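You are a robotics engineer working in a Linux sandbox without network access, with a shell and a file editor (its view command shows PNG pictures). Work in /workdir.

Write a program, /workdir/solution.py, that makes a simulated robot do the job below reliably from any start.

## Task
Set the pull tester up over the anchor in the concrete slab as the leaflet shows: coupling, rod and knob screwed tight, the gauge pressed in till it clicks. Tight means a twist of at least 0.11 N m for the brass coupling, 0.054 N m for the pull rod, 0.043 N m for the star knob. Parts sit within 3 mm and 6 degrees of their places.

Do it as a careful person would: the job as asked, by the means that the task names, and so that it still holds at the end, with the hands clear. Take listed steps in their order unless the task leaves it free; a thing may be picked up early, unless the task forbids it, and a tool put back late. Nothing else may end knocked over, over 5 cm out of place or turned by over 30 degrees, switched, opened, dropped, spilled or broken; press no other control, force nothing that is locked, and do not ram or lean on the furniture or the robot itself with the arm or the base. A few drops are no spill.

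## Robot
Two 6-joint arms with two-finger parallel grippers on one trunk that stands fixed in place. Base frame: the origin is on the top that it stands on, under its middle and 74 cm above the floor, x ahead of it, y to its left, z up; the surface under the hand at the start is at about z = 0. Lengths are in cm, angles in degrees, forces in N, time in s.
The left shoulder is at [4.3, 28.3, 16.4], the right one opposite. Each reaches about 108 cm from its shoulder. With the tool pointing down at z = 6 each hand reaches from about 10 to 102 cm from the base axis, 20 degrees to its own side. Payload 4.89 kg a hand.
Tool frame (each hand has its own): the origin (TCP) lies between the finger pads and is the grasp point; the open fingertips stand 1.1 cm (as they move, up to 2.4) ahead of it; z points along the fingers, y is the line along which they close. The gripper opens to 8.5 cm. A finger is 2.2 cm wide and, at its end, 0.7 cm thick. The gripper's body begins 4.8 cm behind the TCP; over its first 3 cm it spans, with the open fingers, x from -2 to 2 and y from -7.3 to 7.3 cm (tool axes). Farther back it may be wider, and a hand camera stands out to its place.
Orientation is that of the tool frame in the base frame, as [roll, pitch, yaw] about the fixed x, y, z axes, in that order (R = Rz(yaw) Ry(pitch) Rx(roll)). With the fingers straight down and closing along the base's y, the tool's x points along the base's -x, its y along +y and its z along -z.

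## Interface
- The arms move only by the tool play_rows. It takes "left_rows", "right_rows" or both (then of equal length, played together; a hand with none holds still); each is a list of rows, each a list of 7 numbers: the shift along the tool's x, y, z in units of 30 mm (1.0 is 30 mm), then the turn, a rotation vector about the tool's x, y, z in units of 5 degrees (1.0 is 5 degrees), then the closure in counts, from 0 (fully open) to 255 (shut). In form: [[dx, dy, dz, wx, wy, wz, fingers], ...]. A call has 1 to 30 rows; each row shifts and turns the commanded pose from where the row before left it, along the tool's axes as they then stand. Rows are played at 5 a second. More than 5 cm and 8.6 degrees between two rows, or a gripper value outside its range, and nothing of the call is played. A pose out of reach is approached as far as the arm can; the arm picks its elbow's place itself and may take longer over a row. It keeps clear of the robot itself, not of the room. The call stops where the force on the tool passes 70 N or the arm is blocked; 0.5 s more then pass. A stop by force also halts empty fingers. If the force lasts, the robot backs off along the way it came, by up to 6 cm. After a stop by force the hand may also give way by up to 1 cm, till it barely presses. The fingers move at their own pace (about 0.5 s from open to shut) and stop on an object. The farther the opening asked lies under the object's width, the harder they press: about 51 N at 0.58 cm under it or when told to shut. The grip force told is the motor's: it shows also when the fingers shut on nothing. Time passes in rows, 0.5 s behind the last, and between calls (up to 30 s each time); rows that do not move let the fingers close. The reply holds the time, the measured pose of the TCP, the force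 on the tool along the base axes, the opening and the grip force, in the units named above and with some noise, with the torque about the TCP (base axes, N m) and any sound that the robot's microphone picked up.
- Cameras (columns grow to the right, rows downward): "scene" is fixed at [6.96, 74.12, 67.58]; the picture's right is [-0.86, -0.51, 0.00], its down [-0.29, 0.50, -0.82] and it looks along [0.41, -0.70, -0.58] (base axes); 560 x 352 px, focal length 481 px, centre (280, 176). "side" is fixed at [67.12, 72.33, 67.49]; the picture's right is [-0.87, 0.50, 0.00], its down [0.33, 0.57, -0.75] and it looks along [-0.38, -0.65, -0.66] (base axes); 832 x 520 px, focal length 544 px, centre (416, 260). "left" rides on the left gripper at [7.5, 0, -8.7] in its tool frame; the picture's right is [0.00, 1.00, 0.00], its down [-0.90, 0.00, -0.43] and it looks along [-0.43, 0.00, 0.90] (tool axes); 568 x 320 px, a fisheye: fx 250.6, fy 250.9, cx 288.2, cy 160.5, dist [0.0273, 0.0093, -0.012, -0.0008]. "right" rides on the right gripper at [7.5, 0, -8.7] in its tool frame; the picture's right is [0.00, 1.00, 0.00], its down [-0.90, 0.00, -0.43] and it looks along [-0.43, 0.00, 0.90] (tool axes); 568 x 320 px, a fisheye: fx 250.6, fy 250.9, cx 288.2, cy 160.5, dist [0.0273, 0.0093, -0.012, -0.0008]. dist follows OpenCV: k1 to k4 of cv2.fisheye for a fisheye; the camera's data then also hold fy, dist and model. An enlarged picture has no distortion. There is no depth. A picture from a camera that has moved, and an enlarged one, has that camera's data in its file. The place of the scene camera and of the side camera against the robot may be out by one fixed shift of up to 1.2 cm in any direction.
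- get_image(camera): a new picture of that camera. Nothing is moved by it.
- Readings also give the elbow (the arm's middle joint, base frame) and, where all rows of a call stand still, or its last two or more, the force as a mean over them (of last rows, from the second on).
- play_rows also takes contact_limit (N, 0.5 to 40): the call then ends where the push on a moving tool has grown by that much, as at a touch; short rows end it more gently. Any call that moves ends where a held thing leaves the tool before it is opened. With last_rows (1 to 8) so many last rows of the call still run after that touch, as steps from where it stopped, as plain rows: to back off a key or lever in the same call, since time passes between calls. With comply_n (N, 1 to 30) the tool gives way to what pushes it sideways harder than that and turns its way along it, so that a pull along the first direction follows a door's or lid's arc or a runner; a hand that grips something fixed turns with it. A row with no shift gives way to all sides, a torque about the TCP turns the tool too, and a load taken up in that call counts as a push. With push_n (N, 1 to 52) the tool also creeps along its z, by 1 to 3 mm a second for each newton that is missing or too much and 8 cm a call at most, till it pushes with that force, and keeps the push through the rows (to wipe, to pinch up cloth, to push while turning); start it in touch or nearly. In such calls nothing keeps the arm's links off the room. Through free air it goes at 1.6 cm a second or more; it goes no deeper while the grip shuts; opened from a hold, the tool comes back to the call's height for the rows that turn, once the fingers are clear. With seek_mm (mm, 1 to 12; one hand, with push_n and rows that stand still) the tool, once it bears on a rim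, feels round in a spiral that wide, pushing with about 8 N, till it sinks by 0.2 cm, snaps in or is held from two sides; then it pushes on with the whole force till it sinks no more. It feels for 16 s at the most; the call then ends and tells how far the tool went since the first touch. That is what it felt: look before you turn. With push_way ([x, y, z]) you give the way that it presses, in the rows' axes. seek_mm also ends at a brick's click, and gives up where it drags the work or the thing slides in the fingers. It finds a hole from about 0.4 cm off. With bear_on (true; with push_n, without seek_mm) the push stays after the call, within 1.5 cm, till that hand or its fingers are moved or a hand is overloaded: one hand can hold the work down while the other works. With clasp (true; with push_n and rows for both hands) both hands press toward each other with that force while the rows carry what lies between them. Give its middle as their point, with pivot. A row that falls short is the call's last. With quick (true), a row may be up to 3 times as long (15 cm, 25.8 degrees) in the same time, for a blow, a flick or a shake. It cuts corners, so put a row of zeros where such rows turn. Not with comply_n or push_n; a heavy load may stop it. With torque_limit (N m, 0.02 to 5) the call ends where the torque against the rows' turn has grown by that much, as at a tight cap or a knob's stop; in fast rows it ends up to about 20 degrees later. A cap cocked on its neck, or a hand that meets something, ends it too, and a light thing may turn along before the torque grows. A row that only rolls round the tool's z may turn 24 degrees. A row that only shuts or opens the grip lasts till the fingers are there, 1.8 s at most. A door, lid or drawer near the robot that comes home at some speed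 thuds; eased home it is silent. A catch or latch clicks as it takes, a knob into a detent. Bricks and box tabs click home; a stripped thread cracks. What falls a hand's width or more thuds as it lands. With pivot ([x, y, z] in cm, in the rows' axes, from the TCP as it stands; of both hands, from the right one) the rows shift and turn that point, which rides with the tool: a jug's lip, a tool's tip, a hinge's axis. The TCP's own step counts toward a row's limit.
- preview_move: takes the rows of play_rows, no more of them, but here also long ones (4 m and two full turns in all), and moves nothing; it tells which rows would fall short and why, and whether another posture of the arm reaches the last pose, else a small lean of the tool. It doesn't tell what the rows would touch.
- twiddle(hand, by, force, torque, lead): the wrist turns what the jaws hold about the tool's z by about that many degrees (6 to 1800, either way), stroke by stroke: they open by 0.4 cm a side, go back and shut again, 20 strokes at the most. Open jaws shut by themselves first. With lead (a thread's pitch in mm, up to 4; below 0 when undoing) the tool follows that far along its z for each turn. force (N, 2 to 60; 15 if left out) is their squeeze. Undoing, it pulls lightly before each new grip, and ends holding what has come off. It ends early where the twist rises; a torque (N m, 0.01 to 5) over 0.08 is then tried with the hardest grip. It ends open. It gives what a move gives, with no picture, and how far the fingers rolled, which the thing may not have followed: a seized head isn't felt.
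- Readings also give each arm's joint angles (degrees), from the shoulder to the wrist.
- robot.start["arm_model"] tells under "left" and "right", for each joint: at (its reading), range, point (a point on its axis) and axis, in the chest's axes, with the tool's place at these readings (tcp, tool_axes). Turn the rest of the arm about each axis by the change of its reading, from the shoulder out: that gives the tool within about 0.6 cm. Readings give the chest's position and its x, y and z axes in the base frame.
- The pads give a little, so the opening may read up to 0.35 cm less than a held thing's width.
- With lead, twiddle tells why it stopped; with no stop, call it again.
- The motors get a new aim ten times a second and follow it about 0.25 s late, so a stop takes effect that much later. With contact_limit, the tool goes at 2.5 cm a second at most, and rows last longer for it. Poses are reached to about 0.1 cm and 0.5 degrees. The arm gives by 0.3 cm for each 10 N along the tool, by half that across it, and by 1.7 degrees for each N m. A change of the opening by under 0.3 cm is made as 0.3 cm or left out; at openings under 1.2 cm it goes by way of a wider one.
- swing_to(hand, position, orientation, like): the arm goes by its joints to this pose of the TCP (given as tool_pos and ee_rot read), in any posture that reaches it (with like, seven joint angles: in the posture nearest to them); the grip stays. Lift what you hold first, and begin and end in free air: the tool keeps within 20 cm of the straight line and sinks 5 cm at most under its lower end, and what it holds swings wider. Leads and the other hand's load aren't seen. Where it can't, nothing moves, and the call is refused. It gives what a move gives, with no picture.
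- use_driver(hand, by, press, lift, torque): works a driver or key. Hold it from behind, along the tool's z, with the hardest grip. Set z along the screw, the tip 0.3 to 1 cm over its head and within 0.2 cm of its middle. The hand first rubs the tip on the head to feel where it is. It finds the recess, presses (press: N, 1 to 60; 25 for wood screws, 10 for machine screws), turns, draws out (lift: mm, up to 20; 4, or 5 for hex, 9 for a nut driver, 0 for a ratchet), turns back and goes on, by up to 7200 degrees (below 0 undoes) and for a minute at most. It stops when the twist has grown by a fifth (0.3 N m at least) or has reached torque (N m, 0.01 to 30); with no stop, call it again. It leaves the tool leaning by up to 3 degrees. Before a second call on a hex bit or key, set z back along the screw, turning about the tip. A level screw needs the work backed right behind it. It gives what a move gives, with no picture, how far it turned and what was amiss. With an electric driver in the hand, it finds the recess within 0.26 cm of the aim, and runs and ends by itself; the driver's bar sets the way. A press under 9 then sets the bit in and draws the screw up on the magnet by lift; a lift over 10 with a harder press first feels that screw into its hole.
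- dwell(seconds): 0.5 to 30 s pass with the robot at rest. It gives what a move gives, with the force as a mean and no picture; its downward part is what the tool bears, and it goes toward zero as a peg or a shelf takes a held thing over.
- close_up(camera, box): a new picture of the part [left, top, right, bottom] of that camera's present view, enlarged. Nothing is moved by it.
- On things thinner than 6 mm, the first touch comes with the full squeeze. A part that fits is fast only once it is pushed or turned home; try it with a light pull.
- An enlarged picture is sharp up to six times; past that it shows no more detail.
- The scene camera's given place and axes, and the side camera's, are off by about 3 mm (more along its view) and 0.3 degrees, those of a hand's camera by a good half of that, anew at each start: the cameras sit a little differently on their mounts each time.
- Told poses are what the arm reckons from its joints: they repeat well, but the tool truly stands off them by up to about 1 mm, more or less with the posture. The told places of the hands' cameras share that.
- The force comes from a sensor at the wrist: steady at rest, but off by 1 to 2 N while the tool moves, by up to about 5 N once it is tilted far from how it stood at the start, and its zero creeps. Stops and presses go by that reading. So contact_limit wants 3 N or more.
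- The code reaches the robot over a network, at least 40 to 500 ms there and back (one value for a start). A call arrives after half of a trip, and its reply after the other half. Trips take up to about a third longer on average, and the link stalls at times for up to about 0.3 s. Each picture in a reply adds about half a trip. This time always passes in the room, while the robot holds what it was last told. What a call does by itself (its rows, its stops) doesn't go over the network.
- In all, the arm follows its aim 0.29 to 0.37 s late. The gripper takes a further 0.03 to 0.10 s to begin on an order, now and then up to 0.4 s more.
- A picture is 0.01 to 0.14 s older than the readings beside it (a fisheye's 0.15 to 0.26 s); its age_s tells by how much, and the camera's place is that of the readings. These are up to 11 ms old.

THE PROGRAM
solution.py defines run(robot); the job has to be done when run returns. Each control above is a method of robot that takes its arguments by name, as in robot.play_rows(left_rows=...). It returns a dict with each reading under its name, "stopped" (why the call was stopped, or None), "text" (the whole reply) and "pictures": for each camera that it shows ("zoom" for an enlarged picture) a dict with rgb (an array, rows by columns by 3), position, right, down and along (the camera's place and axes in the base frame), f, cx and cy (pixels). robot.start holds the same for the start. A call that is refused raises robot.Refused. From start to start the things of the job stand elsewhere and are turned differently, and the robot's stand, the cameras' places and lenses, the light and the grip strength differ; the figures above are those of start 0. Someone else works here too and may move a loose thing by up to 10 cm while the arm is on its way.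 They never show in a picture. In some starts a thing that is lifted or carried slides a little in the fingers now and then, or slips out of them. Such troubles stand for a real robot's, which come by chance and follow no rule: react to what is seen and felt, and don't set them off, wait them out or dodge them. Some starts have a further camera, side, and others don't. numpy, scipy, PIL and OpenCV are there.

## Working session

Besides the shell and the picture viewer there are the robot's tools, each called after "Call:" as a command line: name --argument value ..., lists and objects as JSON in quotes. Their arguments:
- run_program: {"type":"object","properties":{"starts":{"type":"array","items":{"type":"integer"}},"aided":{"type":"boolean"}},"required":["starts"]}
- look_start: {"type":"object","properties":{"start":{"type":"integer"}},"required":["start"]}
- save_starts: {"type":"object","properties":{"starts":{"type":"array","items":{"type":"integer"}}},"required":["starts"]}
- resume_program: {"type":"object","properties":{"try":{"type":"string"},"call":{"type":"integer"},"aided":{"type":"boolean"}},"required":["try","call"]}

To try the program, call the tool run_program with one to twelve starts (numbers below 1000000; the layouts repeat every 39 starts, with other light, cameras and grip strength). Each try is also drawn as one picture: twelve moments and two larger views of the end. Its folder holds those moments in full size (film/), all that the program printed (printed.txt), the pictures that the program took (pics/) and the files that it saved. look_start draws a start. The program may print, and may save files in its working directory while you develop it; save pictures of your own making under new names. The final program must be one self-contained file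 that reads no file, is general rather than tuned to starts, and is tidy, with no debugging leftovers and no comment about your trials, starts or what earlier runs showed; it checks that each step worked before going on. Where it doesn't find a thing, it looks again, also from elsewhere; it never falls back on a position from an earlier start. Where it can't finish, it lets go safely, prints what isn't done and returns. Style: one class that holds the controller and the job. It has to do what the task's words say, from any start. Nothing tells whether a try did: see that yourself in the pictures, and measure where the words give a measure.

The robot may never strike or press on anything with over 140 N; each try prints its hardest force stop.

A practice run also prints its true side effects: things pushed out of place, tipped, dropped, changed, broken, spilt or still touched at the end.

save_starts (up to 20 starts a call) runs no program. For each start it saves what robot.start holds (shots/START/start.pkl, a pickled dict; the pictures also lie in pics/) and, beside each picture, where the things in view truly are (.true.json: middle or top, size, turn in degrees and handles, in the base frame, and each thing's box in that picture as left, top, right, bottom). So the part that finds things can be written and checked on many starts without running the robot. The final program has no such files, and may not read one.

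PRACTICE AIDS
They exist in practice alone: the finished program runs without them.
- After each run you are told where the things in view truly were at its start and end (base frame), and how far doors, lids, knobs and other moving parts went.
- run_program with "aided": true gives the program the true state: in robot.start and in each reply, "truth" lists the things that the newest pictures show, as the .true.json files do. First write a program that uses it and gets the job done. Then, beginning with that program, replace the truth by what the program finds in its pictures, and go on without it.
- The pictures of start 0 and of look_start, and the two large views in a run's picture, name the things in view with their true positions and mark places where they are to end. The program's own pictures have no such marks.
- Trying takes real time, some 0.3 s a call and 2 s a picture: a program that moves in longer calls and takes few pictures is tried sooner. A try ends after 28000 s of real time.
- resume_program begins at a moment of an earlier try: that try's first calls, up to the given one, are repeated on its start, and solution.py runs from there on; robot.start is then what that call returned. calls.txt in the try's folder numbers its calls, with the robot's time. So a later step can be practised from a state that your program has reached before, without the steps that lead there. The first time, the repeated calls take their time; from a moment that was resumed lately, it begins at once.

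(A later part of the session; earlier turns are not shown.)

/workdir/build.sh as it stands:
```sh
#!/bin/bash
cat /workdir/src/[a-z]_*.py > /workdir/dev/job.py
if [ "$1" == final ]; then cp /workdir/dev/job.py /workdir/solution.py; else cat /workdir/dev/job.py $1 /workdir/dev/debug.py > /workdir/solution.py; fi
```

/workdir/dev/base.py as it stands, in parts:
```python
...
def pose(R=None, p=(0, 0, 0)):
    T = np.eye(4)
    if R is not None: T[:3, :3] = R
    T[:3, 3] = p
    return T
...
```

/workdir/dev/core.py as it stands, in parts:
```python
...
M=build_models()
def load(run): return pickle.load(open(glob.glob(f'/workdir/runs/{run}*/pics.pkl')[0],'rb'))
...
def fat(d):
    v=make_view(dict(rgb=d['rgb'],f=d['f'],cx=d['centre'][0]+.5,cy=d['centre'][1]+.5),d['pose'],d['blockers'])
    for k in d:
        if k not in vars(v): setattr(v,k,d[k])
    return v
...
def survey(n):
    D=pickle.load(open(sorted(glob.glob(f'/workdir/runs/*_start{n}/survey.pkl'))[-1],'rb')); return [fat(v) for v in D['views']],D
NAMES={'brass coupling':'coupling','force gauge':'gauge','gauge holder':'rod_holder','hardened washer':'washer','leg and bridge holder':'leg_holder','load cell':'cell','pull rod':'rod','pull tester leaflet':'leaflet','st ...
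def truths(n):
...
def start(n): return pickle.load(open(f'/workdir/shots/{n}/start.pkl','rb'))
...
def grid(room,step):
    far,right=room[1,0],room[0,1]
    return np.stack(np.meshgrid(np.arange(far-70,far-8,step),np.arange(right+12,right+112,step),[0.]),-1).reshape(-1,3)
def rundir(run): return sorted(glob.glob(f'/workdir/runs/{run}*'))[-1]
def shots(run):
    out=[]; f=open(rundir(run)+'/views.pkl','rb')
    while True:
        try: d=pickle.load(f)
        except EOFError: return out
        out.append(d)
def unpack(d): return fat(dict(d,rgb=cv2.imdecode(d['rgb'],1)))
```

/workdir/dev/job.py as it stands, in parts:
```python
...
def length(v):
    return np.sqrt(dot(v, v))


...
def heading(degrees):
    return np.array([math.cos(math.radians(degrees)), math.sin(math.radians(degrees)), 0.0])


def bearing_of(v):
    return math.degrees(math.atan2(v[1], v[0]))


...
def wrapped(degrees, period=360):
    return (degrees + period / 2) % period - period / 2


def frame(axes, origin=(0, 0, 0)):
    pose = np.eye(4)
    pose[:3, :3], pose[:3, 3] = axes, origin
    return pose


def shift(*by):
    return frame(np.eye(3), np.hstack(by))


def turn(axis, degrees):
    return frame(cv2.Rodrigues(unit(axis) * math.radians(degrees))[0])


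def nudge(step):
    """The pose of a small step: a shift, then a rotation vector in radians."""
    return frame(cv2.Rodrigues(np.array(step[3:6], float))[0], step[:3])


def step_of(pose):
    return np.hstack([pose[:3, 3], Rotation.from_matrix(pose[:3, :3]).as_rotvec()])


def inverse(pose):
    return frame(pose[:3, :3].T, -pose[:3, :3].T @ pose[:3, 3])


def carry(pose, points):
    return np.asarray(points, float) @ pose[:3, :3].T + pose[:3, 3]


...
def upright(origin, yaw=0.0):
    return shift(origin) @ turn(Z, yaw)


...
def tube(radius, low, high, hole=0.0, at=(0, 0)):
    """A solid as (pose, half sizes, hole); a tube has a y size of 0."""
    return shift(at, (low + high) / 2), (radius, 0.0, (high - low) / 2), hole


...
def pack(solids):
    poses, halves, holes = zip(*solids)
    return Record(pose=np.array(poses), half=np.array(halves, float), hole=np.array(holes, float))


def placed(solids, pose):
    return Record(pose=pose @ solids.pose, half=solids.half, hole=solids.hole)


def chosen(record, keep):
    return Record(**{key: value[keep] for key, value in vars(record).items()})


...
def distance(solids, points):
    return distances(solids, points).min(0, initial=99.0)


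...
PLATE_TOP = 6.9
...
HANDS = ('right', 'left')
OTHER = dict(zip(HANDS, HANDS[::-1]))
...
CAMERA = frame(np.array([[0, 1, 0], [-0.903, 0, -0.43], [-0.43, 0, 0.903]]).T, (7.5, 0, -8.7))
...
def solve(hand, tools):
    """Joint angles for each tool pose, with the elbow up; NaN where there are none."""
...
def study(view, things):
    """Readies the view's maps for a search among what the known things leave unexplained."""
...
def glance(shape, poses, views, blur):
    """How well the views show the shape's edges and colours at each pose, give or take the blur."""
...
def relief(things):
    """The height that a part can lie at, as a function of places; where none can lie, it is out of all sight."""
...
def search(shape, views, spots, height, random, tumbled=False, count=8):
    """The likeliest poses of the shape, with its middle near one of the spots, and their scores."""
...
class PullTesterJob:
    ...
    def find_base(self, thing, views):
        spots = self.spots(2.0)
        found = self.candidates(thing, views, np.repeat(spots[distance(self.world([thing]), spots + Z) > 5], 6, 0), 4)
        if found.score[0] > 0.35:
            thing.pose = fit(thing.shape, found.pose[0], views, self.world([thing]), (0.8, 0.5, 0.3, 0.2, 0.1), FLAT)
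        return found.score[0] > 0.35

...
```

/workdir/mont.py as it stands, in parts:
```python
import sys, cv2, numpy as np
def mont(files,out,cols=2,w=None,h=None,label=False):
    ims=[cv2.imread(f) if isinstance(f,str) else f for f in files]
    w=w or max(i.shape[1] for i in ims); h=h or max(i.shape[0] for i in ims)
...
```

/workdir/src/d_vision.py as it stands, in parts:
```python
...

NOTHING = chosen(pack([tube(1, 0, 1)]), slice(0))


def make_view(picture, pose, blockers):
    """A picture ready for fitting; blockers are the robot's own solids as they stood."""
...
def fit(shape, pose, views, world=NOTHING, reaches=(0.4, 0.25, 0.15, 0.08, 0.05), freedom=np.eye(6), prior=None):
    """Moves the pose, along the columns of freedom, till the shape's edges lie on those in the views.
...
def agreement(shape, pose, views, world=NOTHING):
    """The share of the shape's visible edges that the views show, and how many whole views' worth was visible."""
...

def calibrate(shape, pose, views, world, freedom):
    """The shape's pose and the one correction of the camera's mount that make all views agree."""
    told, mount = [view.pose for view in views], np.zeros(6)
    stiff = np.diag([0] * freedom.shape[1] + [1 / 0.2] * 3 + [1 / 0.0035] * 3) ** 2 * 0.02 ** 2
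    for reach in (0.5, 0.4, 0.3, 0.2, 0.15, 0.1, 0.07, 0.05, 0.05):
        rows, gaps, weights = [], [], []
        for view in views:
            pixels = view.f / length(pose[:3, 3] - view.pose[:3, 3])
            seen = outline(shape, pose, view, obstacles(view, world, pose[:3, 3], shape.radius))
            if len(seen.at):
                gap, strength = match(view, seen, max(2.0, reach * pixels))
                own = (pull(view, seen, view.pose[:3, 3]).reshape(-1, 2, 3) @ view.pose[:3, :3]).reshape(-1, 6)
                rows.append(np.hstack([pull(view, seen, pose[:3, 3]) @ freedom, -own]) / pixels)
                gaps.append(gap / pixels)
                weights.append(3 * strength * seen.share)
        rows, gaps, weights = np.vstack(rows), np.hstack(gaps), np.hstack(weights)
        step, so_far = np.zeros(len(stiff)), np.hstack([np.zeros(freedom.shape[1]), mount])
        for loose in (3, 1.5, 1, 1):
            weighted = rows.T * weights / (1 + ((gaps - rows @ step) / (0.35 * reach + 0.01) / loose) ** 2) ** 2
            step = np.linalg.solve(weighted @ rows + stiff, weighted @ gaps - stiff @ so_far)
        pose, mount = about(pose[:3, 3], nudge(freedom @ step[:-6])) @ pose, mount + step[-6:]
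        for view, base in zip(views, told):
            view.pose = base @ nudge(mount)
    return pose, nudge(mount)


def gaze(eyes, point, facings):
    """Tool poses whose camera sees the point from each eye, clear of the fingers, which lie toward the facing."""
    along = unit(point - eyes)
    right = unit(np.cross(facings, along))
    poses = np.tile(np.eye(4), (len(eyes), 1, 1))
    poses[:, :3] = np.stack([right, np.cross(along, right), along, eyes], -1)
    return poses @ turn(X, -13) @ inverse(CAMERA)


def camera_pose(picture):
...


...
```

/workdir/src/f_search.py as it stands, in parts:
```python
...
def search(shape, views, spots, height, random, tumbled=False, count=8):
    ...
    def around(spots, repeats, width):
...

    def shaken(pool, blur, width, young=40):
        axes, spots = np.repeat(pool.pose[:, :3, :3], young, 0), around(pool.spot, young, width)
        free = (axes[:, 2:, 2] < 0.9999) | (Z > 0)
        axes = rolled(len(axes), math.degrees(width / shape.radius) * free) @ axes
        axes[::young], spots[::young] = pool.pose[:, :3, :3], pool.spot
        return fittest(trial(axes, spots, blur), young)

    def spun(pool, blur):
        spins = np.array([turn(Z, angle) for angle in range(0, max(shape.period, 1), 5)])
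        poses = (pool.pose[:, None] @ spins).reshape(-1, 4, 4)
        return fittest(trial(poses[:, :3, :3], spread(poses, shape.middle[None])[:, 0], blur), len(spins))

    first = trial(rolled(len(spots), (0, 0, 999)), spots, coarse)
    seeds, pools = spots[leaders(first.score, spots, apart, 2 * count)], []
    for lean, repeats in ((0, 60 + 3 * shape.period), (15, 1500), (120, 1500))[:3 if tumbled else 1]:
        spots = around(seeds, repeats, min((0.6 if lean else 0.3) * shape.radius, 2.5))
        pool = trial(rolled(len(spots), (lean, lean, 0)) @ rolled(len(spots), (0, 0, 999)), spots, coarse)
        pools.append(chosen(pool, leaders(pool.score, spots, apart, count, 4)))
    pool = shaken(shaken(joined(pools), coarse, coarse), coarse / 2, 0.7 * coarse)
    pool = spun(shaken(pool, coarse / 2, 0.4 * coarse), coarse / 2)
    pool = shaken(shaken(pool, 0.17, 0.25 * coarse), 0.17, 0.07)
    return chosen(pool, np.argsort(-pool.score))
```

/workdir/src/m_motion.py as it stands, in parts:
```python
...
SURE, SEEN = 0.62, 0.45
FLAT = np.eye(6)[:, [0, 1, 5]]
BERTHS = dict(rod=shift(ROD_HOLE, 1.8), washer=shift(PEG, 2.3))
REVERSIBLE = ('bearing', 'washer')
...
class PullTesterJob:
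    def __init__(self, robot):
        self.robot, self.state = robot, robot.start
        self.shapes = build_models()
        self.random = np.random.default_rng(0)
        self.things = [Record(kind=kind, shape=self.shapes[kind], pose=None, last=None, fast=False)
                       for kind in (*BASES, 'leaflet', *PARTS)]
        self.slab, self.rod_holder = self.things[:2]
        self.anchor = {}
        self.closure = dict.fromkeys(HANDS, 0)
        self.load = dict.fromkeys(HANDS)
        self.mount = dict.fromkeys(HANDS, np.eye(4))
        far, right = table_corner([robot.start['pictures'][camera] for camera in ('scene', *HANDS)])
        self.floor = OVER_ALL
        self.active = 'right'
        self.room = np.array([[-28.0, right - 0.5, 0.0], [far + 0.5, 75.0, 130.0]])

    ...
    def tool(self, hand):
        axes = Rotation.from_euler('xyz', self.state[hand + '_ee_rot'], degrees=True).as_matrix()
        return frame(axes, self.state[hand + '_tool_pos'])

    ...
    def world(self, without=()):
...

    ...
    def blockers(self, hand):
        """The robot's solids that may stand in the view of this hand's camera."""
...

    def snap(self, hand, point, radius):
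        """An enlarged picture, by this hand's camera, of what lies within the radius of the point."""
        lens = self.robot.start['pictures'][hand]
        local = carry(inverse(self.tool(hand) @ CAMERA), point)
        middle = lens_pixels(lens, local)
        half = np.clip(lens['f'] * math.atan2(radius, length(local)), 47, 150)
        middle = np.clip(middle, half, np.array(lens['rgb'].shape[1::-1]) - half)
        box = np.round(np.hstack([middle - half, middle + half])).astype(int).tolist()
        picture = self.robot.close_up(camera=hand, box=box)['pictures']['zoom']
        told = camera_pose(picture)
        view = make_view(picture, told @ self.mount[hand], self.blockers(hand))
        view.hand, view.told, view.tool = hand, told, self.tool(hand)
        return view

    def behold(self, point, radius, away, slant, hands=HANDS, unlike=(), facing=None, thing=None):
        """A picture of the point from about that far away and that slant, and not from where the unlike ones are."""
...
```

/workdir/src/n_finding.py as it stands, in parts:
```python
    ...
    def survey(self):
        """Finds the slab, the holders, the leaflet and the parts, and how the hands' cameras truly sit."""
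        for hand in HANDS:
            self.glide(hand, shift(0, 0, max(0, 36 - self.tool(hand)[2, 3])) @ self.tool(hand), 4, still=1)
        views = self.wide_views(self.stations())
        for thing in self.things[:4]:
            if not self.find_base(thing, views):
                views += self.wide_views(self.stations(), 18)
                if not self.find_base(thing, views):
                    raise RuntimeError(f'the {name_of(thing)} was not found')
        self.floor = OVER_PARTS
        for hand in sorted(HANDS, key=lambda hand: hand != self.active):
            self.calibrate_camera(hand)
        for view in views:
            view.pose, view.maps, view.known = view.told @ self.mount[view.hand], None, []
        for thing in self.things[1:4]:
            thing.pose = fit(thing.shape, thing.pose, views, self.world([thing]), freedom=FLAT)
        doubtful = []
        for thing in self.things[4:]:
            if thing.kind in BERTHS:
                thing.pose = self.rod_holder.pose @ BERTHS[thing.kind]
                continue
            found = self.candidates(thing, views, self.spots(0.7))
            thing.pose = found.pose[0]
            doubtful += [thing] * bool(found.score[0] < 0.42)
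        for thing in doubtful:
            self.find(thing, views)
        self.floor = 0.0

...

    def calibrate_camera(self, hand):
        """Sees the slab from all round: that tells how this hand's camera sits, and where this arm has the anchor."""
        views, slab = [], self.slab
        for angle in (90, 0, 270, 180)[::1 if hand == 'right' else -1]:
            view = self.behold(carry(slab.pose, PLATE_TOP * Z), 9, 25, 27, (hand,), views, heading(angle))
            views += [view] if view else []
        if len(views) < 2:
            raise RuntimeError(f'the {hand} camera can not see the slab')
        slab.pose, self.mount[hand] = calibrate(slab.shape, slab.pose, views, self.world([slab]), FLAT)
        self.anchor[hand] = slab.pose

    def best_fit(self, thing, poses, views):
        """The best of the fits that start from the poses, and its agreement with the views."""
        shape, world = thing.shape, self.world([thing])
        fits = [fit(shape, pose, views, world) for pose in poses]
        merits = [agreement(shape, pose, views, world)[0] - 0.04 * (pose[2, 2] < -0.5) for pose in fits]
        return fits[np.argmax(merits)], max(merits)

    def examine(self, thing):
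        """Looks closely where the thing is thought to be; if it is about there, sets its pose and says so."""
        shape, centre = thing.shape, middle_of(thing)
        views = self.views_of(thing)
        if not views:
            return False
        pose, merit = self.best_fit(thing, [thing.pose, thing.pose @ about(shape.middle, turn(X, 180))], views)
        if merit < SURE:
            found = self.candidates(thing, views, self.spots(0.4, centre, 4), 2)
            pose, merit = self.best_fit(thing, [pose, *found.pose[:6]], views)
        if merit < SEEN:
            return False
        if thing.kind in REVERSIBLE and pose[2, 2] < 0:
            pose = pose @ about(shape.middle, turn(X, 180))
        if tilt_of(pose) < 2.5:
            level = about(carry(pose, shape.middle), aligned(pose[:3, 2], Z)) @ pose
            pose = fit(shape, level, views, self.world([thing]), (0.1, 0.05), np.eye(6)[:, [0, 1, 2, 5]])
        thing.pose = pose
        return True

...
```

```bash
cd /workdir && python3 - <<'EOF'
p='src/d_vision.py'; s=open(p).read()
a=s.index("def calibrate("); b=s.index("def gaze(")
s=s[:a]+'''def calibrate(shape, pose, views, world):
    """How far the views agree that the shape is shifted and turned from the pose, and the error of their camera's mount."""
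    rows, gaps, centre = [], [], carry(pose, shape.height * Z)
    for view in views:
        seen = fit(shape, pose, [view], world, (0.7, 0.6, 0.5, 0.4, 0.3, 0.25, 0.15, 0.08, 0.05, 0.05), LEVEL)
        axes, trust = view.pose[:3, :3], 1.0 if agreement(shape, seen, [view], world)[0] > 0.5 else 0.1
        rows += [trust * np.hstack([np.eye(3), np.zeros((3, 1)), -axes, np.cross(centre - view.pose[:3, 3], axes.T).T]),
                 trust * 10 * np.hstack([0, 0, 0, 1, 0, 0, 0, -axes[2]])]
        step = step_of(inverse(pose) @ seen)
        gaps += [trust * (seen[:3, 3] - pose[:3, 3]), trust * 10 * step[5]]
    rows, stiff = np.vstack(rows), 0.02 / np.array([9, 9, 0.15, 0.1, 0.2, 0.2, 0.5, 0.003, 0.003, 0.003])
    found = np.linalg.solve(rows.T @ rows + np.diag(stiff ** 2), rows.T @ np.hstack(gaps))
    return found[:3], math.degrees(found[3]), nudge(found[4:])


'''+s[b:]
s=s.replace("NOTHING = chosen(pack([tube(1, 0, 1)]), slice(0))\n","NOTHING = chosen(pack([tube(1, 0, 1)]), slice(0))\nFLAT, LEVEL = np.eye(6)[:, [0, 1, 5]], np.eye(6)[:, [0, 1, 2, 5]]\n")
open(p,'w').write(s)
p='src/m_motion.py'; s=open(p).read()
s=s.replace("FLAT = np.eye(6)[:, [0, 1, 5]]\n","")
s=s.replace("        self.anchor = {}\n","        self.offset = dict.fromkeys(HANDS, np.zeros(3))\n")
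s=s.replace("return frame(axes, self.state[hand + '_tool_pos'])","return frame(axes, self.state[hand + '_tool_pos'] + self.offset[hand])")
s=s.replace('''        told = camera_pose(picture)
        view = make_view(picture, told @ self.mount[hand], self.blockers(hand))
        view.hand, view.told, view.tool = hand, told, self.tool(hand)
''','''        view = make_view(picture, self.tool(hand) @ CAMERA @ self.mount[hand], self.blockers(hand))
        view.hand, view.tool = hand, self.tool(hand)
''')
open(p,'w').write(s)
p='src/n_finding.py'; s=open(p).read()
a=s.index("    def calibrate_camera("); b=s.index("    def best_fit(")
s=s[:a]+'''    def calibrate_camera(self, hand, first):
        """Sees the slab from all round: that tells how the camera sits, and where the slab is by this arm's reckoning."""
        views, slab = [], self.slab
        for index, angle in enumerate(range(90, -270, -60)):
            view = self.behold(carry(slab.pose, PLATE_TOP * Z), 9, (20, 33)[index % 2], 25, (hand,), views[-2:],
                               heading(angle if hand == 'right' else -angle))
            views += [view] if view else []
        if len(views) < 3:
            raise RuntimeError(f'the {hand} camera can not see the slab')
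        moved_by, turned_by, self.mount[hand] = calibrate(slab.shape, slab.pose, views, self.world([slab]))
        accepted = moved_by * (1, 1, 0) * first
        slab.pose = shift(accepted) @ slab.pose @ turn(Z, turned_by * (1 if first else 0.5))
        self.offset[hand] = accepted - moved_by

'''+s[b:]
s=s.replace('''        for hand in sorted(HANDS, key=lambda hand: hand != self.active):
            self.calibrate_camera(hand)
        for view in views:
            view.pose, view.maps, view.known = view.told @ self.mount[view.hand], None, []
''','''        for hand, first in ((self.active, True), (OTHER[self.active], False)):
            self.calibrate_camera(hand, first)
        for view in views:
            view.pose, view.maps, view.known = shift(self.offset[view.hand]) @ view.pose @ self.mount[view.hand], None, []
''')
s=s.replace("np.eye(6)[:, [0, 1, 2, 5]]","LEVEL")
open(p,'w').write(s)
EOF
./build.sh; cd dev; cat > s10.py <<'EOF'
from core import *
C=pickle.load(open(rundir('016')+'/cal.pkl','rb')); T=upright((32.1,10.4,0),0.3)
for h in HANDS:
    vs=[fat(b) for a,b,_,_ in C if b['hand']==h]
    for sub in (vs,vs[:6],vs[6:12]):
        for v in vs: v.pose=v.tool@CAMERA
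        d,y,m=calibrate(M['slab'],T,sub,NOTHING); P=shift(d)@T@turn(Z,y)
        for v in vs: v.pose=v.tool@CAMERA@m
        print(h,P[:3,3],round(0.3+y,2),step_of(m)*[1,1,1,100,100,100],np.round([agreement(M['slab'],P,[v])[0] for v in vs],2))
S=shots('015_start8'); print([i for i,d in enumerate(S) if 'examine' in d['tag']])
EOF
python3 s10.py; grep -n -A8 "find(rod" ../runs/015_start8/log.txt | head -14
```

```text
right [32.031 10.479  0.033] -0.06 [ 0.046 -0.062  0.227  0.347 -0.079 -0.254] [0.76 0.64 0.67 0.61 0.73 0.7  0.66 0.63 0.68 0.67 0.64 0.61 0.57 0.71]
right [32.035 10.476  0.03 ] -0.08 [ 0.045 -0.058  0.23   0.379 -0.093 -0.175] [0.73 0.67 0.68 0.61 0.72 0.71 0.65 0.6  0.7  0.67 0.61 0.58 0.57 0.71]
right [32.027 10.493  0.052] -0.13 [ 0.017 -0.058  0.211  0.33  -0.012 -0.027] [0.77 0.55 0.64 0.58 0.67 0.72 0.65 0.65 0.7  0.66 0.67 0.65 0.47 0.64]
left [31.989 10.49   0.073] 0.14 [ 0.06  -0.022 -0.779 -0.082 -0.425  0.024] [0.75 0.62 0.67 0.72 0.74 0.68 0.64 0.67 0.7  0.67 0.64 0.63 0.76 0.57]
left [31.998 10.492  0.089] 0.19 [ 0.062  0.003 -0.777 -0.005 -0.409 -0.003] [0.75 0.7  0.67 0.71 0.76 0.71 0.6  0.65 0.68 0.67 0.63 0.65 0.72 0.48]
left [31.986 10.486  0.078] 0.18 [ 0.043  0.002 -0.786 -0.003 -0.363 -0.106] [0.68 0.57 0.69 0.7  0.69 0.63 0.67 0.64 0.66 0.71 0.61 0.65 0.72 0.52]
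[23, 24, 25, 26, 27, 28, 29, 30, 34, 35, 36, 37, 38, 39, 40, 41, 45, 46, 47, 48, 49, 50, 81, 82, 83, 84]
70:209 find(rod)
71-  209 examine(rod)
72-      [40] r 24cm 27deg
73-      [41] r 24cm 27deg
74-    216 best_fit(rod, (<28.30 -12.68 1.80 t0.0 y0.0>, <28.30 -12.68 12.45 t180.0 y0.0>)) -> (<28.07 -12.19 1.80 t5.1 y-0.3>, 0.09) 
75-    216 candidates(rod, (view, view)) -> {pose=<28.31 -16.36 2.80 t0.0 y-86.6>.. spot=[ 28.31 -16.36   8.12].. score=[0.3 0.3 0.3]..} 
76-    216 best_fit(rod, (<28.07 -12.19 1.80 t5.1 y-0.3>, <28.31 -16.36 2.80 t0.0 y-86.6>, <28.31 -16.44 2.80 t0.0 y-73.3>, ..)) -> (<28.20 -16.29 2.11 t0.4 y-86.6>, 0.39) 
77-  209 examine(rod) -> False <28.30 -12.68 1.80 t0.0 y0.0>
78-  224 candidates(rod, (view, view, view)) -> {pose=<28.20 -16.29 2.81 t0.9 y-21.7>.. spot=[ 28.27 -16.26   8.13].. score=[0.33 0.33 0.32]..} 
--
116:209 find(rod) !! the rod was not found
```

```bash
cd /workdir/dev && grep "candidates" ../runs/015_start8/log.txt | head -5 | cut -c1-200; cat > s11.py <<'EOF'
from core import *
S=shots('015_start8'); views=[unpack(d) for d in S[:15]]; th=[Record(kind=k,shape=M[k],pose=P) for k,P in S[23]['things'][:4]]
for v in views: study(v,th[:1])
sh=M['rod_holder']; W=placed(M['slab'].solids,th[0].pose)
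sp=grid(np.array([[0,-63.5,0],[63.5,0,0]]),2.0); sp=np.repeat(sp[distance(W,sp+Z)>5],6,0)
for seed in range(6):
    R=search(sh,views,sp,relief(th[:1]),np.random.default_rng(seed),False,4); print([(R.spot[i,:2].round(1).tolist(),round(bearing_of(R.pose[i,:3,0])),R.score[i].round(2)) for i in range(4)])
P=upright((20.3,-23.9,0))
print([glance(sh,np.array([P,shift(0,3.6,0)@P]),views,b) for b in (1.3,0.65,0.17)])
EOF
python3 s11.py
```

```text
  56 candidates(slab, (view, view, view, ..)) -> {pose=<21.98 0.40 0.00 t0.0 y-0.2>.. spot=[21.98  0.4   4.22].. score=[0.51 0.51 0.49]..} 
  56 candidates(rod_holder, (view, view, view, ..)) -> {pose=<20.31 -20.21 0.00 t0.0 y0.6>.. spot=[ 20.31 -20.21   1.4 ].. score=[0.37 0.37 0.36]..} 
  56 candidates(leg_holder, (view, view, view, ..)) -> {pose=<23.48 26.97 0.00 t0.0 y-5.3>.. spot=[23.48 26.97  1.5 ].. score=[0.52 0.52 0.51]..} 
  56 candidates(leaflet, (view, view, view, ..)) -> {pose=<51.47 26.51 -0.00 t0.0 y-0.7>.. spot=[51.47 26.51 13.28].. score=[0.46 0.46 0.45]..} 
  112 candidates(bridge, (view, view, view, ..)) -> {pose=<21.13 27.42 1.40 t0.0 y175.1>.. spot=[21.13 27.42  2.5 ].. score=[0.47 0.47 0.47]..} 
[([20.3, -23.9], 0, np.float64(0.53)), ([20.4, -23.9], 0, np.float64(0.52)), ([20.3, -24.0], 0, np.float64(0.52)), ([20.4, -23.9], 0, np.float64(0.51))]
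[([20.3, -23.9], 0, np.float64(0.53)), ([20.3, -23.9], 0, np.float64(0.53)), ([20.3, -24.0], 0, np.float64(0.53)), ([20.3, -24.0], 0, np.float64(0.51))]
[([20.3, -23.9], 0, np.float64(0.53)), ([20.3, -24.0], 0, np.float64(0.53)), ([20.3, -24.0], 0, np.float64(0.52)), ([20.4, -24.0], 0, np.float64(0.51))]
[([20.3, -23.9], 0, np.float64(0.52)), ([20.3, -23.9], 0, np.float64(0.52)), ([20.4, -24.0], 0, np.float64(0.51)), ([20.3, -23.9], 0, np.float64(0.51))]
[([20.3, -23.9], 0, np.float64(0.53)), ([20.4, -23.9], 0, np.float64(0.52)), ([20.3, -23.9], 0, np.float64(0.52)), ([20.3, -24.0], 0, np.float64(0.5))]
[([20.3, -23.9], 0, np.float64(0.53)), ([20.4, -24.0], 0, np.float64(0.52)), ([20.4, -24.0], 0, np.float64(0.51)), ([20.3, -23.8], 0, np.float64(0.5))]
[array([0.526, 0.369]), array([0.576, 0.397]), array([0.517, 0.365])]
```

```bash
cd /workdir && python3 - <<'EOF'
p='src/f_search.py'; s=open(p).read()
s=s.replace('''    def shaken(pool, blur, width, young=40):
        axes, spots = np.repeat(pool.pose[:, :3, :3], young, 0), around(pool.spot, young, width)
''','''    def shaken(pool, blur, width, slide=0.0, young=40):
        axes, spots = np.repeat(pool.pose[:, :3, :3], young, 0), around(pool.spot, young, width + slide)
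''')
s=s.replace("((0, 60 + 3 * shape.period),","((0, 60 + 8 * shape.period),")
s=s.replace('''    pool = spun(shaken(pool, coarse / 2, 0.4 * coarse), coarse / 2)
''','''    pool = shaken(pool, coarse, 0.0, 0.4 * shape.radius, 160)
    pool = spun(shaken(shaken(pool, coarse / 2, 0.7 * coarse), coarse / 2, 0.4 * coarse), coarse / 2)
''')
open(p,'w').write(s)
EOF
./build.sh; cd dev; cat > s12.py <<'EOF'
from core import *
class R: pass
for n in map(int,sys.argv[1:]):
    views,D=survey(n); rb=R(); rb.start=start(n); ref=pickle.load(open(f'/workdir/v/cal{n}.pkl','rb'))[2]; out=[]; t0=time.process_time()
    for seed in range(3):
        J=PullTesterJob(rb); J.shapes=M; J.random=np.random.default_rng(seed)
        for v in views: v.maps,v.known=None,[]
        for t,(k,P) in zip(J.things,ref):
            t.shape=M[k]; ok=J.find_base(t,views)
            if not ok or length(t.pose[:3,3]-P[:3,3])>1 or abs(wrapped(bearing_of(t.pose[:3,0])-bearing_of(P[:3,0])))>3: out.append((k,ok and step_of(inverse(P)@t.pose).round(1))); t.pose=P
    print(n,out,round((time.process_time()-t0)/3),end='; ',flush=True)
EOF
export OMP_NUM_THREADS=1 OPENBLAS_NUM_THREADS=1; (python3 s12.py 0 1 2 3 4 5 6 7 8 9 > /tmp/o1 2>&1 &) ; python3 s12.py 10 11 12 13 14 15 16 17 18 19 > /tmp/o2 2>&1; sleep 8; cat /tmp/o1 /tmp/o2
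```

```text
0 [] 7; 1 [] 7; 2 [] 7; 3 [] 7; 4 [] 7; 5 [] 8; 6 [] 7; 7 [] 6; 8 [] 7; 10 [] 7; 11 [] 7; 12 [] 6; 13 [] 6; 14 [] 6; 15 [] 6; 16 [] 7; 17 [] 6; 18 [] 7; 19 [] 6; 
```

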